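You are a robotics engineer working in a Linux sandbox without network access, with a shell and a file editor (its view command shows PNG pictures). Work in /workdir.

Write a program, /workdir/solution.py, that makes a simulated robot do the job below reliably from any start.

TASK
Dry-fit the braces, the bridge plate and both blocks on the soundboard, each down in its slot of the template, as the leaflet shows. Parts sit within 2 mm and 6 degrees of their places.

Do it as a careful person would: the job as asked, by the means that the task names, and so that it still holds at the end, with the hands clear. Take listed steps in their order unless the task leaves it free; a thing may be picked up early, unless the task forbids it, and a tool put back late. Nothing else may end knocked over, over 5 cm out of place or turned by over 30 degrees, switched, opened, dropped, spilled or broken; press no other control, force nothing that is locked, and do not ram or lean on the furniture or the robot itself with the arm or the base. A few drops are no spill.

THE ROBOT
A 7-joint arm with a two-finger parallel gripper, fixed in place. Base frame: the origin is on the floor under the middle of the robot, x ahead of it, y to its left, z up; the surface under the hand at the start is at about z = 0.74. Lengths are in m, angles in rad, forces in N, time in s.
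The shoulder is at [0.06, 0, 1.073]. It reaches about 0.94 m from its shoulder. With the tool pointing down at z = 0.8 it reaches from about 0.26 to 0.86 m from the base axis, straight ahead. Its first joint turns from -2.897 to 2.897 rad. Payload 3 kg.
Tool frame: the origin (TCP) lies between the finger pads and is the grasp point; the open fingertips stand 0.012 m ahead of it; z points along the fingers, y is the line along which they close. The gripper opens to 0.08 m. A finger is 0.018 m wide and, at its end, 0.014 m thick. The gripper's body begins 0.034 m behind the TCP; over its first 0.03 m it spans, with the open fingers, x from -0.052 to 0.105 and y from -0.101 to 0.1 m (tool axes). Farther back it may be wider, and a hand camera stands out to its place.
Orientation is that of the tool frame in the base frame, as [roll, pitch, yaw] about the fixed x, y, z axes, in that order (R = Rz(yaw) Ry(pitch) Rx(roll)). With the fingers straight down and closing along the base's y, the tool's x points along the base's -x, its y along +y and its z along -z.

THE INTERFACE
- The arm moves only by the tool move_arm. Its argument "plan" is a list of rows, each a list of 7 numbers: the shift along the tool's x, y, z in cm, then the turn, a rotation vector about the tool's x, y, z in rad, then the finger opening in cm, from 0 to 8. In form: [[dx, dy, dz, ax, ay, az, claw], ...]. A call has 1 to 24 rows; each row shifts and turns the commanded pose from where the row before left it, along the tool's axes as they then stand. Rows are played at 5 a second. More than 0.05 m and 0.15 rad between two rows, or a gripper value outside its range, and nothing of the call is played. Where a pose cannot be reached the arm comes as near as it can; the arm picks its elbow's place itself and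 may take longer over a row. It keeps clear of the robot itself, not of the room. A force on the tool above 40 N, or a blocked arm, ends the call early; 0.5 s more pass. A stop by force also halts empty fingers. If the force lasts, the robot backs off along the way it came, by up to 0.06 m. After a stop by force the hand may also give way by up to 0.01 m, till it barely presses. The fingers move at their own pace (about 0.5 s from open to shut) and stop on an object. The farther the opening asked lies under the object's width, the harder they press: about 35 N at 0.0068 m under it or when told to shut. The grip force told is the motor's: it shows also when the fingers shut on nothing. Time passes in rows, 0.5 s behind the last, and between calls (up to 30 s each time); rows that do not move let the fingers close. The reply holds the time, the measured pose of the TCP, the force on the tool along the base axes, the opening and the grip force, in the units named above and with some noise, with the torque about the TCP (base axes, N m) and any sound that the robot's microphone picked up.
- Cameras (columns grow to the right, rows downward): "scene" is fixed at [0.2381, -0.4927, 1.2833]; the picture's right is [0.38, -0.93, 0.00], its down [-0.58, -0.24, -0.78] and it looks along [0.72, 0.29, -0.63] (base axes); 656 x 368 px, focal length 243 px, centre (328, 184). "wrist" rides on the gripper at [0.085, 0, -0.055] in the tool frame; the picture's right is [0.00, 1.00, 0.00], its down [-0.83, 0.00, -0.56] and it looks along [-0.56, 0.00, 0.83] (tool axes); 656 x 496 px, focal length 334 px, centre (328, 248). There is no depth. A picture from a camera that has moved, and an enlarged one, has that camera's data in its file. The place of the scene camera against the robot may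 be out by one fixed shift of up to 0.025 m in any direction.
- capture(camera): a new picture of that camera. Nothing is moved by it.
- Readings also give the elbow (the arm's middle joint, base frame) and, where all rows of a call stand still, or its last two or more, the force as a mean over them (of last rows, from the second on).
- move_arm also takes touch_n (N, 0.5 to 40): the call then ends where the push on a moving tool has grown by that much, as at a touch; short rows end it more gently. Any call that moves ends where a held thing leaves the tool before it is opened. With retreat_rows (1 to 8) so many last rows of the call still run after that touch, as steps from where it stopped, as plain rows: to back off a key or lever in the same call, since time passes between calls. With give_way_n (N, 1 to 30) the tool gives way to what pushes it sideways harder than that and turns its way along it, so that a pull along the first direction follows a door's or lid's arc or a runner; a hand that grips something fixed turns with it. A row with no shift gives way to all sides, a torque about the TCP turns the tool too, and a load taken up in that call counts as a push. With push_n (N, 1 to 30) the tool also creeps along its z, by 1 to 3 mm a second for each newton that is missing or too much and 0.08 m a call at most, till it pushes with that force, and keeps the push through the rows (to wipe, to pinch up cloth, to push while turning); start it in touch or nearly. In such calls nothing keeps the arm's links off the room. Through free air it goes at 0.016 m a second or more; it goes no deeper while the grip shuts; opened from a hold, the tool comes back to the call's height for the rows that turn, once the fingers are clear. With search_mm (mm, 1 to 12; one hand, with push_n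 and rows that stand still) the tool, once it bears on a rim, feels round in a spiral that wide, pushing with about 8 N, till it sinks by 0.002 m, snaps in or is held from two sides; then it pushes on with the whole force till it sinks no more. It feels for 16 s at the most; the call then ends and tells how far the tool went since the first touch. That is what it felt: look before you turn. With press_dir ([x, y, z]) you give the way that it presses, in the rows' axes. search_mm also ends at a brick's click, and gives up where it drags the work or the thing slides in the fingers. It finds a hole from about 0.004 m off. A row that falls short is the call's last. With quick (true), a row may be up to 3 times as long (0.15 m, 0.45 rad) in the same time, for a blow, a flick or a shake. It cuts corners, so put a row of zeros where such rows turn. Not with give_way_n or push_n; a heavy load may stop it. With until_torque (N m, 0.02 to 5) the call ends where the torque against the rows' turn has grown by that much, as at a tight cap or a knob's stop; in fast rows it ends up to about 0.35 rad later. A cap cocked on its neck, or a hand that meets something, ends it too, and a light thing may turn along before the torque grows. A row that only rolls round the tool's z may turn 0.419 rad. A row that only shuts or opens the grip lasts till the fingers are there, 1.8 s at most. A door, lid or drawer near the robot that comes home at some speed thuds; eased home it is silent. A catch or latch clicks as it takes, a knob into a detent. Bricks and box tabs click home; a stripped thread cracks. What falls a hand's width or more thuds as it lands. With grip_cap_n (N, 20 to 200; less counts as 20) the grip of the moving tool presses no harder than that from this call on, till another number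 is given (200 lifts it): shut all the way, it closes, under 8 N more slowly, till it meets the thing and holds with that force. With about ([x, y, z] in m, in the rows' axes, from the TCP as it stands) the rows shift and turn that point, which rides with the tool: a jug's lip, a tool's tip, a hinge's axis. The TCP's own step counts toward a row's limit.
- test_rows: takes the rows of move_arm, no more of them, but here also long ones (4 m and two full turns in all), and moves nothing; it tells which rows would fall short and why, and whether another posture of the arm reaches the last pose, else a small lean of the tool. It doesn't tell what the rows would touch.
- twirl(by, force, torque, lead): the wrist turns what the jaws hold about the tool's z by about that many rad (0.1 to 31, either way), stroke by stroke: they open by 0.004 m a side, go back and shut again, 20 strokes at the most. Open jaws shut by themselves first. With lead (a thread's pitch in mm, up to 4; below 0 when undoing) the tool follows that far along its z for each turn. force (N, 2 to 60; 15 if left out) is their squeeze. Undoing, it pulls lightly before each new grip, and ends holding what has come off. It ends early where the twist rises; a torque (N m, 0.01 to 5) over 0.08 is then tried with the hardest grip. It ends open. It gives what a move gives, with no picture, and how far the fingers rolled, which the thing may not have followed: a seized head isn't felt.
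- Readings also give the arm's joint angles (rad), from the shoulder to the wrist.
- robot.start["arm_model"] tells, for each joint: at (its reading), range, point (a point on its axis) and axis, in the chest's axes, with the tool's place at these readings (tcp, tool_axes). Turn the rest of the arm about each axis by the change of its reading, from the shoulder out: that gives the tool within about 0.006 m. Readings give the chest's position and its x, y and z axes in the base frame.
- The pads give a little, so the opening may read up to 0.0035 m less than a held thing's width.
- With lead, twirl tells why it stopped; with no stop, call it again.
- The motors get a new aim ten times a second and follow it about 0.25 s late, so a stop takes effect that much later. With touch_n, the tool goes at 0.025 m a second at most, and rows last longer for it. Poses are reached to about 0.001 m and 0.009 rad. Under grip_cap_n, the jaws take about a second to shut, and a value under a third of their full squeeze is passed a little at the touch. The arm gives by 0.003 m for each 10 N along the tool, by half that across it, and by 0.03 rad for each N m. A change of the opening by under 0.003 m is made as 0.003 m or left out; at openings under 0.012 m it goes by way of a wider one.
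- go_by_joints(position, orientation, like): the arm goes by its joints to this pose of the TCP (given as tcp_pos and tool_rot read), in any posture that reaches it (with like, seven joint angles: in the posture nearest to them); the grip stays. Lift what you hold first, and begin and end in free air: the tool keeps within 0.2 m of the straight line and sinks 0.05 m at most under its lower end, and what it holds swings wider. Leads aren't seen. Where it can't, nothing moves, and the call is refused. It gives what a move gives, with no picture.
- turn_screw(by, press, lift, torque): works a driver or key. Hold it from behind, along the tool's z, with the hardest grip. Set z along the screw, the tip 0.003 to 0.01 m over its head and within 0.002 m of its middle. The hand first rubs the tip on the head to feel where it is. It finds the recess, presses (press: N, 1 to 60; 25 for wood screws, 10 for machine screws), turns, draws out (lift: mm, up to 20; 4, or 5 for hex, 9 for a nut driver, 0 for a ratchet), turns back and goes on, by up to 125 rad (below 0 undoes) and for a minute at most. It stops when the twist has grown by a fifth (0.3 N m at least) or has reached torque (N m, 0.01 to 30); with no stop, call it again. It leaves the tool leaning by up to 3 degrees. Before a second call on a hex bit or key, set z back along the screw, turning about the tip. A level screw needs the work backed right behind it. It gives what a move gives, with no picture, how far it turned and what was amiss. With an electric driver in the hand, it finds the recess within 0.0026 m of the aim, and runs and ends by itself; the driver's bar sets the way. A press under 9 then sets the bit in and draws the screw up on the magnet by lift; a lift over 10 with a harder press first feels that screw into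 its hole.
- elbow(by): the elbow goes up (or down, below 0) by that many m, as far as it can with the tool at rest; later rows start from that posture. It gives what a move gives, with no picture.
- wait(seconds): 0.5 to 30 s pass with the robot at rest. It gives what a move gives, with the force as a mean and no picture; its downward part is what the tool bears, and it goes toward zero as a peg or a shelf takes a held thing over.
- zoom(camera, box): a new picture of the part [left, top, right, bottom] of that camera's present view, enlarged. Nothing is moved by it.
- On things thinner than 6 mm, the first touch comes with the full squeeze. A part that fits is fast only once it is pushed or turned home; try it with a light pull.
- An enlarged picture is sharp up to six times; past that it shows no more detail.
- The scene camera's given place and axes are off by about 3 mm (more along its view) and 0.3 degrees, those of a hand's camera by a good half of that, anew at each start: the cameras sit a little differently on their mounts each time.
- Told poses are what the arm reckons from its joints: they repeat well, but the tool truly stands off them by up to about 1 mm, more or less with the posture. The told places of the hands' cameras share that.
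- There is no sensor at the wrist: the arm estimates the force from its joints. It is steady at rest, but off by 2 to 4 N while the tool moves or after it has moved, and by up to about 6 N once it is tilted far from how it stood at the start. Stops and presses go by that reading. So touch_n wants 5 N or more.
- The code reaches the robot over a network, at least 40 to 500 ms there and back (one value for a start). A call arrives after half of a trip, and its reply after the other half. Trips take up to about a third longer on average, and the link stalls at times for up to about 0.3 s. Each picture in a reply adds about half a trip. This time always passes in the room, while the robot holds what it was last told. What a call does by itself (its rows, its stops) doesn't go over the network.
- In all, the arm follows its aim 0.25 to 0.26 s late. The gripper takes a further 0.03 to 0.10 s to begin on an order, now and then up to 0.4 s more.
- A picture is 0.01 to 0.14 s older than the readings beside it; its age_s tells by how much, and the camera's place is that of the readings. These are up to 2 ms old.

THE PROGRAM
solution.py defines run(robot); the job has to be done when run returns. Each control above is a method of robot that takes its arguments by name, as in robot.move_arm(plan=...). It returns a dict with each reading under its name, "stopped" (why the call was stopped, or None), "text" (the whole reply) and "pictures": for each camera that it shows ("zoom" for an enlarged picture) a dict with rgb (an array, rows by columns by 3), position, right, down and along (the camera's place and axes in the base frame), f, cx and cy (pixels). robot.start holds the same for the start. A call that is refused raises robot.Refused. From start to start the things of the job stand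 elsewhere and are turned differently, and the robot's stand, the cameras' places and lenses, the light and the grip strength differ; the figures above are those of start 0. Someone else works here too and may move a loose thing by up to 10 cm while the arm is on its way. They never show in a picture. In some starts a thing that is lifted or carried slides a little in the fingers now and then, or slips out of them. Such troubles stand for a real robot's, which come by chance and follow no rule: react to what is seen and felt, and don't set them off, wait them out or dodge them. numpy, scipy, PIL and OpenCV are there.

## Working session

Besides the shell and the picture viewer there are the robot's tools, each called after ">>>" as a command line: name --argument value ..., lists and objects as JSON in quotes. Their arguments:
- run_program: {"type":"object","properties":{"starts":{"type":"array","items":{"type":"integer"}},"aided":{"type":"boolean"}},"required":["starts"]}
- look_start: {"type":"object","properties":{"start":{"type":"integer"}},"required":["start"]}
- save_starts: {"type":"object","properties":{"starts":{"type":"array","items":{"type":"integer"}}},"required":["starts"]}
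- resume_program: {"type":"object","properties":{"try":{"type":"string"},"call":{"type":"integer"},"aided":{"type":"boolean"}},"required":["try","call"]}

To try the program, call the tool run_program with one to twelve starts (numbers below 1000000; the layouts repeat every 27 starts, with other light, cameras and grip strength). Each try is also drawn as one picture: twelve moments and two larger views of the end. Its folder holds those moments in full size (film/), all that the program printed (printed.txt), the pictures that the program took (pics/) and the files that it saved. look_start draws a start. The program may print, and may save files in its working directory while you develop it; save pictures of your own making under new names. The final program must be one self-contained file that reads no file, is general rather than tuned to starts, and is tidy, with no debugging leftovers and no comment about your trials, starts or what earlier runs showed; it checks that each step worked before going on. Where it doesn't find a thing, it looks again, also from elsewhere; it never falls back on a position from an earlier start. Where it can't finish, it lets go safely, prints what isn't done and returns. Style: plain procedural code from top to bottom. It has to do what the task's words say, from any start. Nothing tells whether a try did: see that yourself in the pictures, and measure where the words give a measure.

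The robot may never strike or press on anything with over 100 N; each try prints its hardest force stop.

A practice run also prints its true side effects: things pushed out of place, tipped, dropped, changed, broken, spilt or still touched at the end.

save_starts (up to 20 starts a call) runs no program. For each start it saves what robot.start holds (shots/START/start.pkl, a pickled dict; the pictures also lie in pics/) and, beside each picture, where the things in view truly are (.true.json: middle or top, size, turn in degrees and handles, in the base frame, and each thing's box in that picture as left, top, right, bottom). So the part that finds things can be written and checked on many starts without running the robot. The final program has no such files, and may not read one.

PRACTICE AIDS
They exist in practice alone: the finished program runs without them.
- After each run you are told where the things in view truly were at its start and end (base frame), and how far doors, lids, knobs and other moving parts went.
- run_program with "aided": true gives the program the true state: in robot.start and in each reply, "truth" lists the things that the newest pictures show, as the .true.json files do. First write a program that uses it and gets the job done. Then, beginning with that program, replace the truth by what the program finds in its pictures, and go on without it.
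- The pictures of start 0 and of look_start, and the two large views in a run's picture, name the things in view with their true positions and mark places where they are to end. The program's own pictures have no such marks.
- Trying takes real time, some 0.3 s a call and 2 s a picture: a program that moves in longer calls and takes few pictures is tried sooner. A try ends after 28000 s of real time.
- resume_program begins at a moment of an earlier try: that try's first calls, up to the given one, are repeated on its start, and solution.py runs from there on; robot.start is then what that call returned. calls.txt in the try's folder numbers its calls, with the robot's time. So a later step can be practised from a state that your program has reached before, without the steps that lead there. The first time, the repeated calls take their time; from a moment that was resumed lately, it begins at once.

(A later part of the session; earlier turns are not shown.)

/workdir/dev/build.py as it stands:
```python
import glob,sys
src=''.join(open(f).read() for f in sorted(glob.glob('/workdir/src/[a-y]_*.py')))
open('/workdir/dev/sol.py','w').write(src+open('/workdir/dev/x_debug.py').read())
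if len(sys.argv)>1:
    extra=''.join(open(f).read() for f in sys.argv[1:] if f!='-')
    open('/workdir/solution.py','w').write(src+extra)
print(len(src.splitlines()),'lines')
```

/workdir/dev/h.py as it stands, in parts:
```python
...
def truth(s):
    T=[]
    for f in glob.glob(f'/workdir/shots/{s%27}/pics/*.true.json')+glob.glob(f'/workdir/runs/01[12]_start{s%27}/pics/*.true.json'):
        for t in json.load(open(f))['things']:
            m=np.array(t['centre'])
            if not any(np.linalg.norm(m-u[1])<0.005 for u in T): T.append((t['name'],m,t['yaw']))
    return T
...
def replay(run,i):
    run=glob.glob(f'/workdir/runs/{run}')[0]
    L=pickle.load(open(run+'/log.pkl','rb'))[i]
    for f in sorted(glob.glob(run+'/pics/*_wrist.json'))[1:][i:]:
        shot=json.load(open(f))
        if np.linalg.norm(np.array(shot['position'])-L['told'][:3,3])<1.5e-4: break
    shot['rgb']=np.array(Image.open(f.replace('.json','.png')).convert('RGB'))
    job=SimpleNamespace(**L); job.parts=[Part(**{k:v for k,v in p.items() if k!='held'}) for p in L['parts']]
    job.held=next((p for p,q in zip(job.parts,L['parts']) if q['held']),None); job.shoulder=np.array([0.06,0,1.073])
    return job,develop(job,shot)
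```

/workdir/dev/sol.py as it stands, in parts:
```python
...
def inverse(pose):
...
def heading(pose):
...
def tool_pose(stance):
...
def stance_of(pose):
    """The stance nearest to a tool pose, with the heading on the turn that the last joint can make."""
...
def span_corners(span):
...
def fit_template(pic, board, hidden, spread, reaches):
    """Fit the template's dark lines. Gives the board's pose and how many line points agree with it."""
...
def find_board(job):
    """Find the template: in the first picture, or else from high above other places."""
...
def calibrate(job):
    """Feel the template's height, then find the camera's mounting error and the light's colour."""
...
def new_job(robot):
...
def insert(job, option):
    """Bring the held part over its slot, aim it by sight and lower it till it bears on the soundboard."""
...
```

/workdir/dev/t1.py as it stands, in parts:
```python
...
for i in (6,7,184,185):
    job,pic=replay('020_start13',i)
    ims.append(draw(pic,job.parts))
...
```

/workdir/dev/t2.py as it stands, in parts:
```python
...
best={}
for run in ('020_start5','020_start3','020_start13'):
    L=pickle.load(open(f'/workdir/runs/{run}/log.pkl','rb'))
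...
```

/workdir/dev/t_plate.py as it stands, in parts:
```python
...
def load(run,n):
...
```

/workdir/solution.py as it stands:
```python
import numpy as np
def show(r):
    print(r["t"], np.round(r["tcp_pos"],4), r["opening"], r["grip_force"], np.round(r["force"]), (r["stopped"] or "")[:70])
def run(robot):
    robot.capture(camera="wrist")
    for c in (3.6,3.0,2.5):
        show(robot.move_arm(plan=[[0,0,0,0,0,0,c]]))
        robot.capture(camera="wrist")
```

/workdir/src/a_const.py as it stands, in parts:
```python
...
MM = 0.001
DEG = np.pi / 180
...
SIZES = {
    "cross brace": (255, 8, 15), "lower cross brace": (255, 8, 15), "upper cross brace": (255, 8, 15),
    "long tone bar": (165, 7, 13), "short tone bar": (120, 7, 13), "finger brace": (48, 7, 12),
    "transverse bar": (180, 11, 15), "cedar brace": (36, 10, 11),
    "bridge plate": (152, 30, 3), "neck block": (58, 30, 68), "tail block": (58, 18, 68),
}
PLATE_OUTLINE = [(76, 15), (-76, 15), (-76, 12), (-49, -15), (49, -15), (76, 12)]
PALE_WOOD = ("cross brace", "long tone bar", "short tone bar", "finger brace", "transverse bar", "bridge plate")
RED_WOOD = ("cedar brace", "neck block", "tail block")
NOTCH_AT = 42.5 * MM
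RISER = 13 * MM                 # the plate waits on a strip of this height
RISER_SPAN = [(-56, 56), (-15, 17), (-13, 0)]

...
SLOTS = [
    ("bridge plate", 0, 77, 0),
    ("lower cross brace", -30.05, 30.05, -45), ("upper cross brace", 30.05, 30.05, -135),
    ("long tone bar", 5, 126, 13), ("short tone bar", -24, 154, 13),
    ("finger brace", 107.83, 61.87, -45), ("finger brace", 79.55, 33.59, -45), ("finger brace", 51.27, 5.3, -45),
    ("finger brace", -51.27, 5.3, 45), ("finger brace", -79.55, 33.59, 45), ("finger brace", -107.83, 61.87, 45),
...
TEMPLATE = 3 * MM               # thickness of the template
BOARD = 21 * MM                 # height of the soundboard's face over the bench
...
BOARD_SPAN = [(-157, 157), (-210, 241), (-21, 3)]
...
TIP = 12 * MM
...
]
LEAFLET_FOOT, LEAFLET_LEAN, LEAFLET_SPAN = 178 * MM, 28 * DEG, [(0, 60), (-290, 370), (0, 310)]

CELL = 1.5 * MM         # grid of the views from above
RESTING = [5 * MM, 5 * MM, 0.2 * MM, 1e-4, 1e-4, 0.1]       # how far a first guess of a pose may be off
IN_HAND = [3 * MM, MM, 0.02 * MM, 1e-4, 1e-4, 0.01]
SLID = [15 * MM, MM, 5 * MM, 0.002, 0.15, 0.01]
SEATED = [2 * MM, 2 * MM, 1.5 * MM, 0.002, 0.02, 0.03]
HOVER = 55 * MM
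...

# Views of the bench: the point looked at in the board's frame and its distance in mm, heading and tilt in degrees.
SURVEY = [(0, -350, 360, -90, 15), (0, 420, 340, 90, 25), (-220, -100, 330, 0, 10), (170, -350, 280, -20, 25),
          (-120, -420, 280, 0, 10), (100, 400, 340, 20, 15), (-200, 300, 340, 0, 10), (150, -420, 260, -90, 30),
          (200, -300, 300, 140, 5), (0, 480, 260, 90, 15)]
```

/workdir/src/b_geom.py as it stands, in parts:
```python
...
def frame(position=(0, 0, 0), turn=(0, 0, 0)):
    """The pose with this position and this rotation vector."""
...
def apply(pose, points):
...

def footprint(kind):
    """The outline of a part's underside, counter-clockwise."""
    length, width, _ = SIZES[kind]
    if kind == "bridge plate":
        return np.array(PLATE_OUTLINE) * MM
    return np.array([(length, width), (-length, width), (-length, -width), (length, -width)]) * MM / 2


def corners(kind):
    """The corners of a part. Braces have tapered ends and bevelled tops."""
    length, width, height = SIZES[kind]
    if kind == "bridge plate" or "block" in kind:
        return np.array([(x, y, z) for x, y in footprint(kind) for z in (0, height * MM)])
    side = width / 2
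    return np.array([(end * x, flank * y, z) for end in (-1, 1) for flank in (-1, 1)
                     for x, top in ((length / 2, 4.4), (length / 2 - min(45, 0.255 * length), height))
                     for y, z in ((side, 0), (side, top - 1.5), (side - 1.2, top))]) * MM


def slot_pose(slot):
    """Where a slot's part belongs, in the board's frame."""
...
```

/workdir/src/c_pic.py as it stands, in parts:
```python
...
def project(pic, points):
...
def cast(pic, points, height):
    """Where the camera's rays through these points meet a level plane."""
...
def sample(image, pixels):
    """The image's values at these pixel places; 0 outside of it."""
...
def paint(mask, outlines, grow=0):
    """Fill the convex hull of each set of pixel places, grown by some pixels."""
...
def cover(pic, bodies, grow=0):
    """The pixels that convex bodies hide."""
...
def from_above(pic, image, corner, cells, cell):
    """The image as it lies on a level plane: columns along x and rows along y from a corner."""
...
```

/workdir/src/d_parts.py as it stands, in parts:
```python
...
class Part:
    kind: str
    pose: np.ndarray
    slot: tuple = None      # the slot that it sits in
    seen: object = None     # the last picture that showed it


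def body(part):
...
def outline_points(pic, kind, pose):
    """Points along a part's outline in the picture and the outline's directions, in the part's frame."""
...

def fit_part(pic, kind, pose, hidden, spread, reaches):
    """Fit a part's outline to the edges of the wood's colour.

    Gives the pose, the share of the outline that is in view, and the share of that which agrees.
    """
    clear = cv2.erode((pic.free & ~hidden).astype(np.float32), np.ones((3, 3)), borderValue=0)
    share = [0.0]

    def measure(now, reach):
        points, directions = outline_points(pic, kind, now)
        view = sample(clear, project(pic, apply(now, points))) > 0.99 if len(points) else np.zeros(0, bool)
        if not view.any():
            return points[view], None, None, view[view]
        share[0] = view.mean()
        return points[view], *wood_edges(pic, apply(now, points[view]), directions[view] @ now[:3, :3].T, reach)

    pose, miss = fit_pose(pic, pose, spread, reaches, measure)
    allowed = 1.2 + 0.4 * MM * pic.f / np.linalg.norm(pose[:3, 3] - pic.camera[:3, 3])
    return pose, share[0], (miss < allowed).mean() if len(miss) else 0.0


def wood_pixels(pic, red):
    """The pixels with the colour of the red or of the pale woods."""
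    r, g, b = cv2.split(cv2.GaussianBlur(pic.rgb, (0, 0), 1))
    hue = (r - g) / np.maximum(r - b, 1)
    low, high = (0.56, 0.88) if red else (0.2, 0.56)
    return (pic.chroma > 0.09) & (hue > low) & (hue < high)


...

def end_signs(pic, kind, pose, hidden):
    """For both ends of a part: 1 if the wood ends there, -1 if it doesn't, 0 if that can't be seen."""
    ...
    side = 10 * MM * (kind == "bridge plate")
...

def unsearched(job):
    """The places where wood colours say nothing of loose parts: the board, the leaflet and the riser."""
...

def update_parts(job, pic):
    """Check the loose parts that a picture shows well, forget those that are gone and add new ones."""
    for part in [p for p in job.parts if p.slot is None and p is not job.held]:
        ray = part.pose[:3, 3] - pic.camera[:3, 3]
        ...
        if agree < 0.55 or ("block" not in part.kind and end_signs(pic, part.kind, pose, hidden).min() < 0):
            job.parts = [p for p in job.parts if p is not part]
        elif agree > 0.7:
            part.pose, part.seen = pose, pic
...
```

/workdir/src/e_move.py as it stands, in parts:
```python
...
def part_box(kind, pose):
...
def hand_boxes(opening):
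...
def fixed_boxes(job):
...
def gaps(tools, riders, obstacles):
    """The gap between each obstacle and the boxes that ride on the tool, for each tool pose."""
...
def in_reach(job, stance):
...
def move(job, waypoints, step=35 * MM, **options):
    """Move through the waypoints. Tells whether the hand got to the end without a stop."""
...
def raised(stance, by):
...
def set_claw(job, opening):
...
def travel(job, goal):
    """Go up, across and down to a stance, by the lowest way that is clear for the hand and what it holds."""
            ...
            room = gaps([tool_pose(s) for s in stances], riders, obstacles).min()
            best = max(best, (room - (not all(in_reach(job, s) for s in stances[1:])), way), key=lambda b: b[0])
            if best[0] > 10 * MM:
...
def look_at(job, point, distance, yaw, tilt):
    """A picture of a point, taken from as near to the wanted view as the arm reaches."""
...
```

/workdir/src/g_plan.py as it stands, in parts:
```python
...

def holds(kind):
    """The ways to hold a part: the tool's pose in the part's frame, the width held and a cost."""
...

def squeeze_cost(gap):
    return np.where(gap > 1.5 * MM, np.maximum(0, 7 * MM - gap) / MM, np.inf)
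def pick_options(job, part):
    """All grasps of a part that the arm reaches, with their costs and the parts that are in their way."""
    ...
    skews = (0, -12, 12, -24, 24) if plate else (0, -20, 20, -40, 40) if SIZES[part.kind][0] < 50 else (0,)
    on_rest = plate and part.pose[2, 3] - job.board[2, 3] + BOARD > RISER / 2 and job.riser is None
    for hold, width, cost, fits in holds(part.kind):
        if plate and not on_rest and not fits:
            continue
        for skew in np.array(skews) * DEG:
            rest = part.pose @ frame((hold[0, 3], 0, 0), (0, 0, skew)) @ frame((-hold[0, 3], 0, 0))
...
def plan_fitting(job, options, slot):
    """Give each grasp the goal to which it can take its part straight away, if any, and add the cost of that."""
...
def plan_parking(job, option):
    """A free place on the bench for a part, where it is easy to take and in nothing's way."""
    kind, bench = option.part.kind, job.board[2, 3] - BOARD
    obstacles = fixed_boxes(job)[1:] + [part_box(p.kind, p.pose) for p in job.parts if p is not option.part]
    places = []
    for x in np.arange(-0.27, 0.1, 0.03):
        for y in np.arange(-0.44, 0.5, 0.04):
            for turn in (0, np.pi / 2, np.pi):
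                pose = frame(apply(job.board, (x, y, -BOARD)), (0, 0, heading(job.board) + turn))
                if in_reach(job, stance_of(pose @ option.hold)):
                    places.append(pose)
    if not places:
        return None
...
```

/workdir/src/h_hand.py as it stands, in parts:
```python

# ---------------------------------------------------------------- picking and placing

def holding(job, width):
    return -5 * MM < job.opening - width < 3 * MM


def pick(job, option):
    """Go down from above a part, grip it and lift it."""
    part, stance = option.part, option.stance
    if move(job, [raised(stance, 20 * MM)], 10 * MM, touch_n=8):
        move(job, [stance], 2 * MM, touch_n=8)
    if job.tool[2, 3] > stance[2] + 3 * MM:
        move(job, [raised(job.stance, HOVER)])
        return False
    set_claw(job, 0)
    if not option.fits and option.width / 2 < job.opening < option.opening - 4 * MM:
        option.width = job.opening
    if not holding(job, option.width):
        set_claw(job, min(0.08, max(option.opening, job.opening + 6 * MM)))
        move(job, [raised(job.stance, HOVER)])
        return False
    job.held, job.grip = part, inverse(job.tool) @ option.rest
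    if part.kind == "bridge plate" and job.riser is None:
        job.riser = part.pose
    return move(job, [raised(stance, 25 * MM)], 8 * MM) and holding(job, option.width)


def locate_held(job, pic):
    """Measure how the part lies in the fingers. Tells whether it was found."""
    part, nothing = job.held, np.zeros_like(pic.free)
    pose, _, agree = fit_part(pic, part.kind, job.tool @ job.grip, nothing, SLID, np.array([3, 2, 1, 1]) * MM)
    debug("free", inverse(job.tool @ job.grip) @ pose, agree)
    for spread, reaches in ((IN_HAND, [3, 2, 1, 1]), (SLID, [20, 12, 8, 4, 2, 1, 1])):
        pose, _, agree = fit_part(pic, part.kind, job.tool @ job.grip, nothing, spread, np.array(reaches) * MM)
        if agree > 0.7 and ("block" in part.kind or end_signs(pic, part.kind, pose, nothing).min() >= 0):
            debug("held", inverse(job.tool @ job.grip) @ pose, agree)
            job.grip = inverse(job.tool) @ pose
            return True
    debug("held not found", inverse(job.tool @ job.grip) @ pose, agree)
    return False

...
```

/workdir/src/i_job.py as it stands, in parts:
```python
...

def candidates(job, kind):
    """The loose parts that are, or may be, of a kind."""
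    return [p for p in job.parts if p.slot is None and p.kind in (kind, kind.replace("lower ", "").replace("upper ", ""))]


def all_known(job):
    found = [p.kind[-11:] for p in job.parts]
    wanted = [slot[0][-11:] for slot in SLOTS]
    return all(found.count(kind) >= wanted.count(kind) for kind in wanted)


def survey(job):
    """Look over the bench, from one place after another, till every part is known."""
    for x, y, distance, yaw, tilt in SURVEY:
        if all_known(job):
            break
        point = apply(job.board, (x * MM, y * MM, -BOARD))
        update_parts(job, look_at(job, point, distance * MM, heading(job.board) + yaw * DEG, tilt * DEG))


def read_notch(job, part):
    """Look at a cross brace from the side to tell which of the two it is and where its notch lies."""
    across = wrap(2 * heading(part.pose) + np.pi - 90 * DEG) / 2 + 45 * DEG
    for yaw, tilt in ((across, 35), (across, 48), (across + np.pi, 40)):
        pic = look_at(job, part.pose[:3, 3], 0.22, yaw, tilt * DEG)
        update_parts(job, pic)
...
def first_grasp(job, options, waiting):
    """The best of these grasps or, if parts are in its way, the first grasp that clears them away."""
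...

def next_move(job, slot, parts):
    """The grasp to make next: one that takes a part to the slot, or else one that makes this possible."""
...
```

```bash
cd /workdir && cp -r src src_v1 && python3 - <<'E'
import re
def sub(f,a,b,n=1):
    s=open(f).read(); assert a in s,(f,a); open(f,'w').write(s.replace(a,b,n))
# constants
sub('src/a_const.py','''PLATE_OUTLINE =''','''LYING = " on its side"          # such a part's frame has z up, and its underside faces +y
SIZES |= {kind + LYING: (length, height, width) for kind, (length, width, height) in SIZES.items()}
PLATE_OUTLINE =''')
sub('src/a_const.py','''RISER = 13 * MM                 # the plate waits on a strip of this height
RISER_SPAN = [(-56, 56), (-15, 17), (-13, 0)]''','''RISER = 13 * MM                 # the plate waits on a rest of this height
RISER_SPAN = [(-43, 43), (-20, 20), (-13, 0)]''')
sub('src/a_const.py','''SLID = [15 * MM, MM, 5 * MM, 0.002, 0.15, 0.01]
SEATED = [2 * MM, 2 * MM, 1.5 * MM, 0.002, 0.02, 0.03]''','''FALLEN = [8 * MM, 8 * MM, 3 * MM, 0.03, 0.05, 0.2]''')
# geometry
sub('src/b_geom.py','''    length, width, height = SIZES[kind]
    if kind == "bridge plate" or''','''    length, width, height = SIZES[kind]
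    if LYING in kind:
        return apply(frame((0, width * MM / 2, height * MM / 2), (np.pi / 2, 0, 0)), corners(kind.removesuffix(LYING)))
    if kind == "bridge plate" or''')
sub('src/b_geom.py','''def footprint(kind):''','''def family(kind):
    """The name that a part goes by before its notch and the way it lies are known."""
    return kind.removesuffix(LYING).removeprefix("lower ").removeprefix("upper ")


def footprint(kind):''')
E
python3 - <<'E'
import sys; sys.path.insert(0,'/workdir/dev')
import subprocess; print(subprocess.run('python3 /workdir/dev/build.py',shell=True,capture_output=True,text=True))
from h import *
print(corners('finger brace on its side')/MM)
for run,i in (('020_start3',102),('020_start5',-1),('020_start13',-1),('020_start3',96)):
    if i<0: i=len(pickle.load(open(glob.glob('/workdir/runs/'+run)[0]+'/log.pkl','rb')))-1
    job,pic=replay(run,i)
    floor=[sample(pic.chroma,project(pic,apply(job.board@slot_pose(s),[(0,0,0)])))[0] for s in SLOTS]
    print(np.round(np.array(floor)*100))
E
```

```text
CompletedProcess(args='python3 /workdir/dev/build.py', returncode=0, stdout='1064 lines\n', stderr='')
[[-24.    6.    0. ]
 [-24.    3.1   0. ]
 [-24.    1.6   1.2]
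 [-11.8   6.    0. ]
 [-11.8  -4.5   0. ]
 [-11.8  -6.    1.2]
 [-24.    6.    7. ]
 [-24.    3.1   7. ]
 [-24.    1.6   5.8]
 [-11.8   6.    7. ]
 [-11.8  -4.5   7. ]
 [-11.8  -6.    5.8]
 [ 24.    6.    0. ]
 [ 24.    3.1   0. ]
 [ 24.    1.6   1.2]
 [ 11.8   6.    0. ]
 [ 11.8  -4.5   0. ]
 [ 11.8  -6.    1.2]
 [ 24.    6.    7. ]
 [ 24.    3.1   7. ]
 [ 24.    1.6   5.8]
 [ 11.8   6.    7. ]
 [ 11.8  -4.5   7. ]
 [ 11.8  -6.    5.8]]
[31. 22. 22. 30. 27. 27. 28. 21. 22. 22. 10.  6.  9.  8.  7.  6.  6. 10.]
[31. 22. 22. 27. 28. 28. 27. 22. 22. 22. 10.  7.  9.  9.  8.  8.  8.  9.]
[ 9. 21.  9.  9.  9. 28. 29. 23. 23. 23. 23. 22. 31. 10. 36. 32. 36. 35.]
[ 2. 29. 30. 24.  3.  9.  7. 11. 28. 23. 12.  0.  0.  0.  0.  0.  0.  1.]
```

```bash
cd /workdir && python3 - <<'E'
import json,numpy as np
for s in (0,1,2,21):
    d=json.load(open(f'shots/{s}/pics/000_scene.json'))
    print(s,{k:d[k] for k in ('position','along','f')})
d=json.load(open('start0/pics/000_scene.json'))
for px in [(0,218),(120,290),(245,366),(425,290),(440,335),(463,320),(500,350)]:
    r=np.array(d['right'])*(px[0]-d['cx'])/d['f']+np.array(d['down'])*(px[1]-d['cy'])/d['f']+np.array(d['along'])
    p=np.array(d['position']); print(px,np.round(p+r*(0.74-p[2])/r[2],3))
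import pickle
L=pickle.load(open('dev/layouts.pkl','rb'))
print(np.round([L[s][0][:2,3] for s in L],3).T)
P=np.array([(np.linalg.inv(b)@p)[:2,3] for b,ps in L.values() for k,p in ps]); print(P.min(0),P.max(0))
E
python3 - <<'E'
from PIL import Image
import numpy as np
ims=[np.array(Image.open(f'/workdir/shots/{s}/pics/000_scene.png').convert('RGB')) for s in (1,2,21,13)]
Image.fromarray(np.vstack([np.hstack(ims[:2]),np.hstack(ims[2:])])).save('/workdir/pics/m.png')
E
```

```text
0 {'position': [0.2381, -0.4927, 1.2833], 'along': [0.7214, 0.2947, -0.6267], 'f': 242.6}
1 {'position': [0.4176, -0.641, 1.2837], 'along': [0.7027, 0.3617, -0.6127], 'f': 206.7}
2 {'position': [0.0508, -0.6303, 1.4436], 'along': [0.0352, 0.7868, -0.6163], 'f': 230.9}
21 {'position': [0.2391, -0.638, 1.2881], 'along': [0.7617, 0.481, -0.4342], 'f': 245.9}
(0, 218) [0.333 0.624 0.74 ]
(120, 290) [0.319 0.06  0.74 ]
(245, 366) [ 0.308 -0.298  0.74 ]
(425, 290) [ 0.586 -0.593  0.74 ]
(440, 335) [ 0.5  -0.63  0.74]
(463, 320) [ 0.548 -0.673  0.74 ]
(500, 350) [ 0.516 -0.738  0.74 ]
[[ 0.664  0.665  0.666  0.664  0.666  0.664  0.665  0.666  0.668  0.666
   0.664  0.663  0.665  0.665  0.665  0.666  0.664  0.668  0.663  0.667
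   0.666  0.666  0.666  0.664  0.668  0.664  0.666]
 [-0.084  0.017  0.013 -0.086 -0.082 -0.088 -0.087 -0.083 -0.086 -0.085
  -0.085 -0.083 -0.086 -0.088 -0.086 -0.084 -0.084 -0.087 -0.085 -0.084
  -0.086  0.013 -0.086 -0.084 -0.085 -0.084 -0.086]]
[-0.23121089 -0.47938385] [0.32636004 0.50444168]
```

View /workdir/pics/m.png

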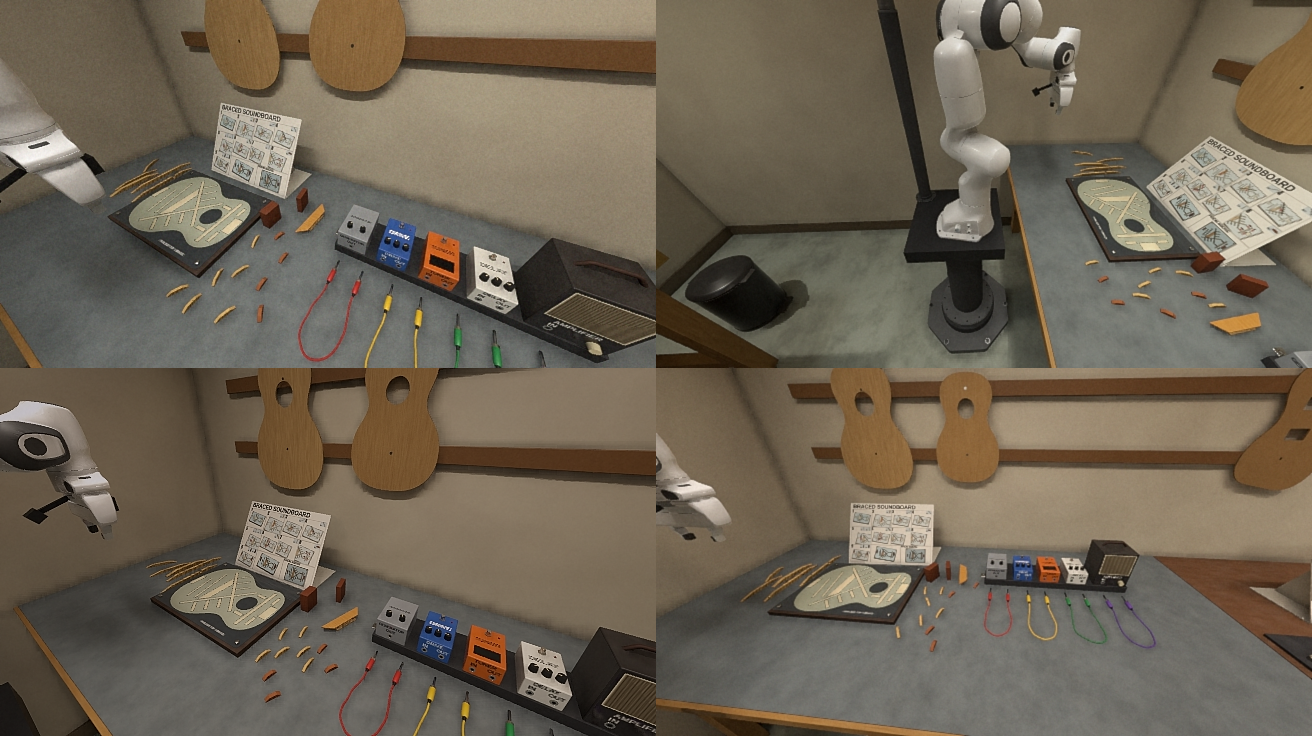

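```bash
cd /workdir && python3 - <<'E'
def sub(f,a,b,n=1):
    s=open(f).read(); assert a in s,(f,a); open(f,'w').write(s.replace(a,b,n))
def cut(f,start,end,new):
    s=open(f).read(); i=s.index(start); j=s.index(end,i) if end else len(s); open(f,'w').write(s[:i]+new+s[j:])
P='src/d_parts.py'
sub(P,'''def fit_part(pic, kind, pose, hidden, spread, reaches):
    """Fit a part's outline to the edges of the wood's colour.
''','''def fit_part(pic, kind, pose, hidden, spread, reaches, lowest=-1):
    """Fit a part's outline, from a lowest height up, to the edges of the wood's colour.
''')
sub(P,'''        points, directions = outline_points(pic, kind, now)
        view = sample(clear, project(pic, apply(now, points))) > 0.99 if len(points) else np.zeros(0, bool)
''','''        points, directions = outline_points(pic, kind, now)
        view = points[:, 2] > lowest
        if view.any():
            view &= sample(clear, project(pic, apply(now, points))) > 0.99
''')
cut(P,'def wood_pixels','def end_signs','''def wood_patches(job, pic, hidden, red, level, strength, join):
    """The patches of red or of pale wood as they lie on a level, seen from above.

    Gives the patches as masks of a grid, the grid's cells that are in view and its corner.
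    """
    r, g, b = cv2.split(cv2.GaussianBlur(pic.rgb, (0, 0), 1))
    hue = (r - g) / np.maximum(r - b, 1)
    low, high = (0.56, 0.88) if red else (0.2, 0.56)
    rows, columns = np.indices(hidden.shape)
    rays = np.dstack([columns - pic.centre[0], rows - pic.centre[1], 0 * rows + pic.f]) @ pic.camera[:3, :3].T
    steep = rays[..., 2] < -0.5 * np.linalg.norm(rays, axis=2)
    corner, cells = apply(job.board, (0, 0, level)) - (0.38, 0.55, 0), (int(0.72 / CELL), int(1.15 / CELL))
    seen = from_above(pic, pic.free & steep & ~hidden, corner, cells, CELL) > 0.99
    wood = seen & (from_above(pic, (pic.chroma > strength) & (hue > low) & (hue < high), corner, cells, CELL) > 0.5)
    count, labels = cv2.connectedComponents(cv2.dilate(np.uint8(wood), np.ones((join, join))))
    large = np.flatnonzero(np.bincount(labels[wood], minlength=count) > 80)
    return [wood & (labels == label) for label in large], seen, corner


def patch_middle(patch, corner):
    return corner + CELL * np.r_[np.argwhere(patch).mean(0)[::-1], 0]


def best_matches(pic, patch, seen, corner, kinds, plate_lift, least_length):
    """The kinds and poses whose outlines cover most of a patch of wood and least else, seen from above."""
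    cells = np.argwhere(patch)[:, ::-1]
    low, high = np.maximum(cells.min(0) - 25, 0), cells.max(0) + 26
    window = np.s_[low[1]:high[1], low[0]:high[0]]
    worth = np.where(patch[window], 1, -1.0 * seen[window]).astype(np.float32)
    middle = patch_middle(patch, corner)
    best = {}
    for kind in kinds:
        length, shape, plate = SIZES[kind][0] * MM, corners(kind), kind == "bridge plate"
        foot = corner[2] + plate_lift * plate
        waist = foot + SIZES[kind][2] * MM / 2
        for yaw in np.arange(0, 2 * np.pi if plate or LYING in kind else np.pi, 5 * MM / length):
            if np.ptp(cells @ [np.cos(yaw), np.sin(yaw)]) * CELL < least_length * length:
                continue
            pose = frame((*cast(pic, middle, waist)[:2], foot), (0, 0, yaw))
            outline = cast(pic, apply(pose, shape), corner[2])[:, :2]
            width, height = np.int32(np.ptp(outline, axis=0) / CELL) + 1
            if height > worth.shape[0] or width > worth.shape[1]:
                continue
            mask = paint(np.zeros((height, width), np.float32), [(outline - outline.min(0)) / CELL])
            _, score, _, at = cv2.minMaxLoc(cv2.matchTemplate(worth, mask, cv2.TM_CCORR))
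            key = kind, LYING in kind and yaw >= np.pi
            if score > max(best.get(key, [0])[0], 0.3 * mask.sum()):
                shift = corner[:2] + (low + at) * CELL - outline.min(0)
                pose[:2, 3] = cast(pic, middle + (*shift, 0), waist)[:2]
                best[key] = (score, kind, pose)
    ranked = sorted(best.values(), key=lambda b: -b[0])
    return [b[1:] for b in ranked if b[0] > 0.75 * ranked[0][0]]


''')
cut(P,'def unsearched','def update_parts','''def explained(job, pic, *more):
    """The pixels of the known parts, of the leaflet, of the plate's rest and of some more bodies."""
    bodies = [body(p) for p in job.parts if p is not job.held] + [apply(job.board, span_corners(LEAFLET_PLACE))]
    if job.riser is not None:
        bodies.append(apply(job.riser, span_corners(RISER_SPAN)))
    return cover(pic, bodies + list(more), 2)


def find_new_parts(job, pic):
    """Explain the wood on the bench that no known part accounts for."""
    hidden = explained(job, pic, apply(job.board, span_corners(BOARD_SPAN)))
    for kinds in (RED_WOOD, PALE_WOOD):
        patches, seen, corner = wood_patches(job, pic, hidden, kinds is RED_WOOD, -BOARD, 0.09, 3)
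        for patch in patches:
            for _ in range(4):
                lift = RISER * (job.riser is None)
                guesses = best_matches(pic, patch, seen, corner, kinds, lift, 0.75) if patch.sum() > 80 else []
                if not guesses:
                    break
                fits = [(kind, *fit_part(pic, kind, pose, hidden, RESTING, [6 * MM, 4 * MM, 2 * MM, 2 * MM]))
                        for kind, pose in guesses]
                kind, pose, share, agree = max(fits, key=lambda f: f[3] + 0.1 * (f is fits[0]))
                outline = cover(pic, [apply(pose, corners(kind))], 2)
                patch &= from_above(pic, outline, corner, seen.shape[::-1], CELL) == 0
                whole = share > 0.8 if "block" in kind else end_signs(pic, kind, pose, hidden).min() > 0
                if whole and share > 0.6 and agree > 0.7:
                    job.parts.append(Part(kind, pose, seen=pic))
                    hidden |= outline


def over_board(job, point):
    low, high = np.array(BOARD_SPAN).T * MM
    return bool(np.all(abs(apply(inverse(job.board), point) - (low + high) / 2)[:2] < (high - low)[:2] / 2))


def stray_patches(job, pic, kind, near):
    """The unexplained patches of a part's colour, on the bench or on the template, the nearest first."""
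    red, found = kind in RED_WOOD, []
    for level in (-BOARD, TEMPLATE):
        patches, seen, corner = wood_patches(job, pic, explained(job, pic), red, level, 0.2 if red else 0.14, 15)
        found += [(patch_middle(p, corner), p, seen, corner) for p in patches
                  if over_board(job, patch_middle(p, corner)) == (level > 0)]
    return sorted(found, key=lambda f: np.linalg.norm(f[0][:2] - near[:2]))


def fit_stray(job, pic, kind, near):
    """The part of this kind next to a place, however it lies, and how well its outline agrees."""
    best = (None, 0)
    for middle, *patch in stray_patches(job, pic, kind, near)[:1]:
        plate, hidden = kind == "bridge plate", explained(job, pic)
        for lift in (0, RISER) if plate and job.riser is None else (0,):
            for guess, pose in best_matches(pic, *patch, [kind] if plate else [kind, kind + LYING], lift, 0.5):
                for spread, doubt in ((RESTING, 0), (FALLEN, 0.15)):
                    fit, share, agree = fit_part(pic, guess, pose, hidden, spread, [8 * MM, 4 * MM, 2 * MM, MM])
                    fit[2, 3] += max(0, pose[2, 3] - apply(fit, corners(guess))[:, 2].min())
                    debug("  stray", guess, lift, inverse(job.board) @ fit, share, agree)
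                    if share > 0.4 and agree - doubt > best[1]:
                        clear = spread is RESTING and agree > 0.75 and not over_board(job, middle)
                        best = (Part(guess, fit, seen=pic, stray=not clear), agree - doubt)
    return best


''')
sub(P,'''    seen: object = None     # the last picture that showed it
''','''    seen: object = None     # the last picture that showed it
    stray: bool = False     # whether it rests on anything else than the flat bench
''')
sub(P,'''    for part in [p for p in job.parts if p.slot is None and p is not job.held]:''','''    for part in [p for p in job.parts if not (p.slot or p.stray)]:''')
sub(P,'''            job.parts = [p for p in job.parts if p is not part]
        elif agree > 0.7:''','''            job.parts.remove(part)
        elif agree > 0.7:''')
sub('src/a_const.py','''LEAFLET_FOOT,''','''LEAFLET_PLACE = [(160, 400), (-200, 220), (-21, -20)]
PARKING = [(-300, 150), (-480, 540)]
LEAFLET_FOOT,''')

G='src/g_plan.py'
cut(G,'def holds','def squeeze_cost','''def holds(part, on_rest):
    """The ways to hold a part: the tool's pose in the part's frame, the width held, a cost and whether
    the part can go into its slot in that hold."""
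    length, width, height = SIZES[part.kind]
    block, plate, ready = "block" in part.kind, part.kind == "bridge plate", not part.stray and LYING not in part.kind
    if block:
        places = [(s, yaw, width) for s in (0, -10, 10, -19, 19) for yaw in (0, 180)] + [(0, 90, length), (0, -90, length)]
    else:
        most = 42 if plate else length / 2 - min(45, 0.255 * length) * 0.7
        offsets = np.linspace(-most, most, 2 * int(min(most / 3, 12)) + 1)
        places = [(s, yaw, width) for s in offsets for yaw in (0, 180)]
    for s, yaw, held in places:
        for lean in np.array([0, -8, 8, -16, 16, -24, 24, 30, -32, -40]) * DEG:
            steep = abs(lean) < 0.2
            if plate:
                heights = [-0.3] * int(steep) + [-6] * on_rest
            else:
                heights = [max(2, height - 28) if block else 4.8 if steep and ready else 2]
            for tips in heights:
                hold = tool_pose(np.r_[s * MM, 0, tips * MM + 9 * MM * abs(np.sin(lean)), yaw * DEG, lean])
                cost = abs(lean) / 0.15 + abs(s) / (0.25 * length) + 2 * (held != width) - (tips < -1)
                yield hold @ frame((0, 0, -TIP)), held * MM, cost, ready and steep and tips > -1


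def hand_gaps(job, stances, opening, part):
    """How near the hand comes to the fixed things and to each other part, in each stance."""
    tools, riders = [tool_pose(s) for s in stances], hand_boxes(opening)
    bench, board, *others = fixed_boxes(job)
    tips, rest = riders[:2], riders[2:]
    fixed = gaps(tools, rest, [bench, board] + others).min(1)
    beside_board = part.pose[2, 3] < job.board[2, 3] - 5 * MM
    fixed = np.minimum(fixed, gaps(tools, tips, others + [board] * bool(beside_board)).min(1))
    near = [p for p in job.parts if p is not part and np.linalg.norm(p.pose[:2, 3] - part.pose[:2, 3]) < 0.35]
    return fixed, gaps(tools, riders, [part_box(p.kind, p.pose) for p in near] + [bench])[:, :-1], near


''')
sub(G,'''    on_rest = plate and part.pose[2, 3] - job.board[2, 3] + BOARD > RISER / 2 and job.riser is None
    for hold, width, cost, fits in holds(part.kind):
        if plate and not on_rest and not fits:
            continue
''','''    on_rest = plate and job.riser is None and bool(part.pose[2, 3] - job.board[2, 3] + BOARD > RISER - 2 * MM)
    for hold, width, cost, fits in holds(part, on_rest):
''')
sub(G,'''    for x in np.arange(-0.27, 0.1, 0.03):
        for y in np.arange(-0.44, 0.5, 0.04):
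            for turn in (0, np.pi / 2, np.pi):
                pose = frame(apply(job.board, (x, y, -BOARD)), (0, 0, heading(job.board) + turn))
                if in_reach(job, stance_of(pose @ option.hold)):
                    places.append(pose)
''','''    low, high = np.array(PARKING).T * MM
    for x in np.arange(low[0], high[0], 0.03):
        for y in np.arange(low[1], high[1], 0.04):
            for turn in (0, np.pi / 2, np.pi):
                pose = frame((x, y, -BOARD), (0, 0, turn))
                shape, pose = apply(pose, corners(kind))[:, :2], job.board @ pose
                stance = stance_of(pose @ option.hold)
                if np.all((shape > low) & (shape < high)) and in_reach(job, stance) and np.hypot(*pose[:2, 3]) < 0.75:
                    places.append(pose)
''')
sub(G,'''    kind, bench = option.part.kind, job.board[2, 3] - BOARD
''','''    kind = option.part.kind
''')

open('src/h_hand.py','w').write('''

# ---------------------------------------------------------------- picking and placing

def holding(job, width):
    return -4 * MM < job.opening - width < 3 * MM


def touch_down(job, stance, past, force=8):
    """Go down to a stance and a little past it, till something is touched. Gives the height left over."""
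    move(job, [raised(stance, -past)], MM, touch_n=force)
    left = job.tool[2, 3] - stance[2]
    move(job, [raised(stance, left + MM)])
    return left


def pick(job, option):
    """Go down from above a part, grip it and lift it."""
    part, stance = option.part, option.stance
    job.claw = float(option.opening)
    if move(job, [raised(stance, 20 * MM)], 10 * MM, touch_n=8):
        move(job, [stance], 2 * MM, touch_n=8)
    if job.tool[2, 3] < stance[2] + 3 * MM:
        set_claw(job, 0)
        if not option.fits and option.width / 2 < job.opening < option.opening - 4 * MM:
            option.width = job.opening
        if holding(job, option.width):
            job.held, job.grip = part, inverse(job.tool) @ option.rest
            if part.kind == "bridge plate" and job.riser is None and not part.stray:
                job.riser = part.pose
            return move(job, [raised(stance, 25 * MM)], 8 * MM) and holding(job, option.width)
    return False


def let_go(job, width):
    """Open the fingers a little and rise straight up."""
    if job.held:
        job.held.pose = job.tool @ job.grip
    job.held = None
    set_claw(job, min(0.08, max(width, job.opening) + 6 * MM))
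    move(job, [raised(job.stance, 45 * MM)], 10 * MM)


def locate_held(job, pic):
    """Measure how the part lies in the fingers. Tells whether it still lies as it was gripped."""
    kind, expected = job.held.kind, job.tool @ job.grip
    hidden = cover(pic, [body(p) for p in job.parts if p is not job.held], 1)
    pose, share, agree = fit_part(pic, kind, expected, hidden, IN_HAND, [4 * MM, 2 * MM, MM, MM])
    debug("held", inverse(expected) @ pose, share, agree, end_signs(pic, kind, pose, hidden))
    job.grip = inverse(job.tool) @ pose
    ends = "block" in kind or end_signs(pic, kind, pose, hidden).min() >= 0
    return agree > 0.7 and ends and np.linalg.norm(pose[:3, 3] - expected[:3, 3]) < 3 * MM


def seen_board(job, pic):
    """The board's pose as this picture shows it."""
    bodies = [apply(job.tool @ job.grip, corners(p.kind)) if p is job.held else body(p) for p in job.parts]
    hidden = cover(pic, bodies, 1)
    board, count = fit_template(pic, job.board, hidden, [MM] * 3 + [0.002] * 3, [2.5 * MM, 1.5 * MM, MM])
    debug("board", inverse(job.board) @ board, count)
    return board


def insert(job, option):
    """Bring the held part over its slot, aim it by sight and lower it till it bears on the soundboard."""
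    part, in_board = option.part, inverse(job.board) @ option.goal
    for allowed in (5 * MM if part.kind == "bridge plate" else 1.8 * MM, 5 * MM):
        if not (travel(job, raised(stance_of(option.goal @ inverse(job.grip)), 19 * MM)) and holding(job, option.width)):
            return False
        pic = snap(job)
        if not locate_held(job, pic):
            return False
        goal = seen_board(job, pic) @ in_board
        stance = stance_of(goal @ inverse(job.grip))
        move(job, [raised(stance, 16 * MM)], 1.5 * MM)
        left = touch_down(job, stance, 3 * MM)
        debug("down", inverse(goal) @ job.tool @ job.grip, left / MM)
        if left < allowed and holding(job, option.width):
            let_go(job, option.width)
            part.pose = option.goal
            return True
    return False


def park(job, option):
    """Set the held part down on a free place of the bench."""
    part, place = option.part, plan_parking(job, option)
    if place is None or not holding(job, option.width):
        return False
    stance = stance_of(place @ inverse(job.grip))
    if not (travel(job, raised(stance, 15 * MM)) and holding(job, option.width)):
        return False
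    touch_down(job, stance, 10 * MM)
    held = holding(job, option.width)
    let_go(job, option.width)
    part.pose, part.stray = place, False
    return held


def give_up_hold(job, option):
    """Free the hand after a failed step: whatever it still holds is first lowered till it rests."""
    if job.held and job.opening > 3 * MM and not park(job, option) and job.held and job.opening > 3 * MM:
        touch_down(job, job.stance, job.stance[2] - job.board[2, 3] + BOARD)
    let_go(job, option.width)


def sits_in_slot(job, pic, part):
    """Whether a picture shows a part down in its slot; None if it shows too little of it."""
    goal = seen_board(job, pic) @ inverse(job.board) @ part.pose
    hidden = cover(pic, [body(p) for p in job.parts if p is not part], 1)
    pose, share, agree = fit_part(pic, part.kind, goal, hidden, RESTING, [6 * MM, 4 * MM, 2 * MM, MM], 2.5 * MM)
    off = np.linalg.norm(apply(pose, corners(part.kind)) - apply(goal, corners(part.kind)), axis=1).max()
    debug("seated", inverse(goal) @ pose, off / MM, share, agree)
    return None if share < 0.3 else bool(agree > 0.6 and off < 2.5 * MM)


def roll_up(job, part):
    """Stand a lying brace up: the shut fingers press on it near its underside and draw it over that edge.

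    Tells whether there was room for that.
    """
    _, width, height = np.array(SIZES[part.kind]) * MM
    onward = np.r_[part.pose[:3, 1] * 20 * MM, 0, 0]
    for way in (1, -1):
        edge = part.pose @ tool_pose(np.r_[0, width / 2 - 2.5 * MM, height, way * 90 * DEG, way * 12 * DEG])
        stance = stance_of(edge @ frame((-way * 9 * MM, 0, -TIP)))
        fixed, loose, _ = hand_gaps(job, [stance, stance + onward], 0, part)
        others = fixed_boxes(job)[1:] + [part_box(p.kind, p.pose) for p in job.parts if p is not part]
        room = min(fixed.min(), loose.min(initial=1), gaps([part.pose], [part_box(part.kind, np.eye(4))], others).min() - 25 * MM)
        job.claw = 0
        if room > 3 * MM and in_reach(job, stance) and travel(job, raised(stance, 8 * MM)):
            move(job, [raised(stance, -3 * MM)], 0.5 * MM, touch_n=5)
            pressed = raised(stance, job.tool[2, 3] - stance[2] - MM)
            move(job, [pressed, pressed + onward], MM)
            move(job, [raised(job.stance, 45 * MM)], 10 * MM)
            return True
    return False
''')

J='src/i_job.py'
cut(J,'def candidates','def read_notch','''def candidates(job, kind):
    """The loose parts that are, or may be, of a kind."""
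    return [p for p in job.parts if p.slot is None and p.kind in (kind, family(kind))]


def missing(job):
    """The kinds of which fewer parts are known than the template takes."""
    found, wanted = [family(p.kind) for p in job.parts], [family(slot[0]) for slot in SLOTS]
    return [kind for kind in dict.fromkeys(wanted) if found.count(kind) < wanted.count(kind)]


def survey_view(job, view):
    x, y, distance, yaw, tilt = view
    point = apply(job.board, (x * MM, y * MM, -BOARD))
    return look_at(job, point, distance * MM, heading(job.board) + yaw * DEG, tilt * DEG)


def survey(job):
    """Look over the bench, from one place after another, till every part is known."""
    for view in SURVEY:
        if missing(job):
            update_parts(job, survey_view(job, view))


''')
cut(J,'def next_move',None,'''def find_stray(job, kind, spot):
    """Look for a part that may lie anywhere and any way round: first about a spot, then all over."""
    close, best = max(0.17, SIZES[kind][0] * MM), (None, 0.3)
    for view in [None] + BOARD_VIEWS[:1] + SURVEY:
        pic = survey_view(job, view) if view else look_at(job, spot, 0.28, np.arctan2(spot[1], spot[0]), 0)
        known = list(job.parts)
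        update_parts(job, pic)
        # What seems to be the part is looked at again, from straight above.
        job.parts = [p for p in job.parts if p in known or p.kind != kind]
        for middle, *_ in stray_patches(job, pic, kind, spot)[:3]:
            found = fit_stray(job, look_at(job, middle, close, np.arctan2(middle[1], middle[0]), 0), kind, middle)
            best = max(best, found, key=lambda f: f[1])
            if best[1] > 0.6:
                return best[0]
        if view and best[0]:
            break
    return best[0]


def recover(job, kind, spot):
    """Find a part that isn't where it should be and see to it that it stands on the bench again."""
    for _ in range(8):
        part = find_stray(job, kind, spot)
        if part is None:
            debug("not found")
            return
        debug("found", part.kind, inverse(job.board) @ part.pose, part.stray)
        job.parts.append(part)
        if not part.stray and LYING not in part.kind:
            return
        if part.stray or not roll_up(job, part):
            option = first_grasp(job, pick_options(job, part), [])
            if option:
                job.claw = float(option.opening)
                if not (travel(job, raised(option.stance, HOVER)) and pick(job, option) and park(job, option)):
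                    give_up_hold(job, option)
        spot = part.pose[:3, 3]
        job.parts.remove(part)


def next_move(job, slot, parts, facing=None):
    """The grasp to make next: one that takes a part to the slot, or else one that makes this possible."""
    options = [option for part in parts for option in pick_options(job, part)]
    plan_fitting(job, options, slot)
    for option in options:
        option.cost += 5 * (facing is not None and abs(option.stance[3] - facing) > 1)
    return first_grasp(job, options, [])


def approach(job, slot, option):
    """Go above the part that is to be gripped, check it by sight and settle the grasp. None if it isn't there."""
    for _ in range(4):
        part, above = option.part, raised(option.stance, HOVER)
        job.claw = float(option.opening)
        if not travel(job, above):
            return option, False
        pic = snap(job)
        update_parts(job, pic)
        if part.seen is not pic:
            debug("not confirmed")
            return option, False
        better = next_move(job, slot, [part] if part.kind == slot[0] else candidates(job, slot[0]), above[3])
        if better is None:
            return option, False
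        option, change = better, raised(better.stance, HOVER) - above
        if option.part is part and np.linalg.norm(change[3:]) < 0.45:
            return option, np.linalg.norm(change[:3]) < 15 * MM or travel(job, above + change)
        debug("replanned")
    return option, False


def fill(job, slot):
    """Put the right part into a slot. Tells whether it sits there."""
    for _ in range(ATTEMPTS):
        survey(job)
        for kind in missing(job):
            if kind == family(slot[0]):
                recover(job, kind, job.board[:3, 3])
        for part in candidates(job, "cross brace")[:1] * ("cross" in slot[0]):
            read_notch(job, part)
        option = next_move(job, slot, [p for p in job.parts if p.slot is None and p.kind == slot[0]])
        if option is None:
            debug("no plan")
            return False
        debug("plan", option.part.kind, option.hold, option.cost, option.goal is not None)
        option, ready = approach(job, slot, option)
        part = option.part
        if ready and pick(job, option) and (park if option.goal is None else insert)(job, option):
            if option.goal is None:
                continue
            set_claw(job, 0.07)
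            if sits_in_slot(job, snap(job), part) is not False:
                part.slot = slot
                return True
        elif ready:
            debug("TROUBLE", job.opening / MM)
            give_up_hold(job, option)
        job.parts = [p for p in job.parts if p is not part]
        if family(part.kind) in missing(job):
            recover(job, family(part.kind), part.pose[:3, 3])
    return False


def run(robot):
    job = new_job(robot)
    if not (find_board(job) and calibrate(job)):
        print("Nothing is fitted: the template was not found.")
        return
    for slot in SLOTS:
        debug("slot", slot)
        if not fill(job, slot):
            debug("FAILED")
    debug("slot", ("end",))
    for view in BOARD_VIEWS:
        pic = survey_view(job, view)
        for part in job.parts:
            if part.slot:
                debug(part.kind)
                sits_in_slot(job, pic, part)
''')
sub('src/a_const.py','''# Views of the bench:''','''ATTEMPTS = 9

# Views of the bench:''')
open('src/a_const.py','a').write('''BOARD_VIEWS = [(0, 20, 330, 0, 10), (0, 100, 220, 0, 15), (0, -110, 220, 0, 15)]
''')
sub('src/e_move.py','''            best = max(best, (room - (not all(in_reach(job, s) for s in stances[1:])), way), key=lambda b: b[0])''',
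'''            over_bench = not job.held or apply(inverse(job.board), way[1][:3])[0] > PARKING[0][0] * MM
            usable = over_bench and all(in_reach(job, s) for s in stances[1:])
            best = max(best, (room - (not usable), way), key=lambda b: b[0])''')
E
cat > dev/x_debug.py <<'E'


def debug(*items):
    out = []
    for it in items:
        if isinstance(it, np.ndarray) and it.shape == (4, 4):
            out.append("[%s | %s]" % (" ".join("%.1f" % v for v in it[:3, 3] * 1000), " ".join("%.1f" % v for v in Rotation.from_matrix(it[:3, :3]).as_rotvec() / DEG)))
        elif isinstance(it, float):
            out.append("%.2f" % it)
        else:
            out.append(str(it))
    _out(" ".join(out))


import pickle, copy, time, traceback
_snap, _log, _calls, _file, _truth = snap, [], [0], [], [None]
def _out(text):
    if _file:
        _file[0].write(text + "\n"); _file[0].flush()
    else:
        print(text)
def snap(job):
    pic = _snap(job)
    _log.append(dict(call=_calls[0], told=pic.told, tool=job.tool, opening=job.opening, mount=job.mount, white=job.white, board=job.board, riser=job.riser, grip=job.grip, truth=_truth[0],
                     aim=job.aim, stance=job.stance, claw=job.claw,
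                     parts=[{**{k: v for k, v in vars(p).items() if k != "seen"}, "held": p is job.held} for p in job.parts]))
    pickle.dump(_log, open("log.pkl", "wb"))
    _out("  pic %d" % (len(_log) - 1))
    return pic


class _Proxy:
    def __init__(self, robot):
        self._robot = robot
    def __getattr__(self, name):
        what = getattr(self._robot, name)
        if name in ("start", "Refused"):
            return what
        def call(**kw):
            r = what(**kw)
            _calls[0] += 1
            if name != "capture":
                extra = {k: v for k, v in kw.items() if k != "plan"}
                _out("    #%d t=%.1f %s %d %s -> %s op=%.1f g=%.0f F=%s %s %s" % (_calls[0], r["t"], name[:4], len(kw.get("plan", [])), extra or "", np.round(np.array(r["tcp_pos"]) * 1000, 1), r["opening"] * 1000, r["grip_force"], np.round(r["force"], 0), "STOP " + r["stopped"][:75] if r["stopped"] else "",
                     " ".join("SOUND " + l for l in r["text"].splitlines() if "sound" in l.lower() or "heard" in l.lower())))
                if r["stopped"] and "as much as was asked" not in r["stopped"]:
                    _out("STOP<%s>" % r["stopped"][15:60])
            else:
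                _truth[0] = r.get("truth")
            return r
        return call

_run = run
def run(robot):
    _file.append(open("log.txt", "w"))
    t = time.process_time()
    try:
        _run(_Proxy(robot))
    except Exception:
        _out("CRASH " + traceback.format_exc())
        print("CRASH")
    _out("cpu %.0f s" % (time.process_time() - t))
E
python3 dev/build.py dev/x_debug.py; python3 -m pyflakes solution.py 2>&1 | head; cd dev && python3 t_plan.py 2>&1 | cut -c1-200
```

```text
1200 lines
python3.13: No module named pyflakes
0 3.4 bridge s=-46 yaw=-166 lean=-40 c=34.7 park [ 395.4 -485. ] | bridge s=-0 yaw=90 lean=0 c=0.5 fit
4 6.1 tail b s=-0 yaw=-26 lean=-0 c=0.0 park [394.3 277.1] | bridge s=-12 yaw=-15 lean=24 c=33.7 park [ 397.4 -482.9] | bridge s=-0 yaw=90 lean=0 c=0.5 fit
5 3.7 tail b s=-0 yaw=2 lean=0 c=0.0 park [396.2 353.4] | bridge s=-44 yaw=-1 lean=8 c=2.0 fit
6 3.1 bridge s=-48 yaw=4 lean=30 c=36.5 park [394.6 -86.2] | bridge s=-0 yaw=90 lean=0 c=0.5 fit
8 2.7 bridge s=-40 yaw=23 lean=24 c=34.5 park [ 457.5 -485.9] | bridge s=-0 yaw=-0 lean=0 c=0.0 fit
9 4.0 neck b s=-10 yaw=-16 lean=0 c=0.7 park [545.9 395.2] | bridge s=-44 yaw=-5 lean=8 c=2.1 fit
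13 4.2 tail b s=-22 yaw=13 lean=16 c=3.2 park [393.3 271.4] | bridge s=-47 yaw=-14 lean=24 c=36.4 park [ 516.4 -528.1] | bridge s=-0 yaw=0 lean=0 c=0.0 fit
14 2.6 bridge s=-40 yaw=-1 lean=24 c=32.7 park [ 454.3 -525.5] | bridge s=-0 yaw=-0 lean=0 c=0.0 fit
16 1.3 bridge s=-44 yaw=-8 lean=8 c=2.1 fit
19 1.4 bridge s=-40 yaw=-13 lean=8 c=2.0 fit
20 1.7 NONE
25 4.0 neck b s=-0 yaw=5 lean=0 c=0.0 park [395.7 317.3] | bridge s=-33 yaw=-10 lean=8 c=1.8 fit
26 2.8 bridge s=-43 yaw=-8 lean=24 c=36.3 park [ 396.2 -486.1] | bridge s=-0 yaw=90 lean=0 c=0.5 fit
```

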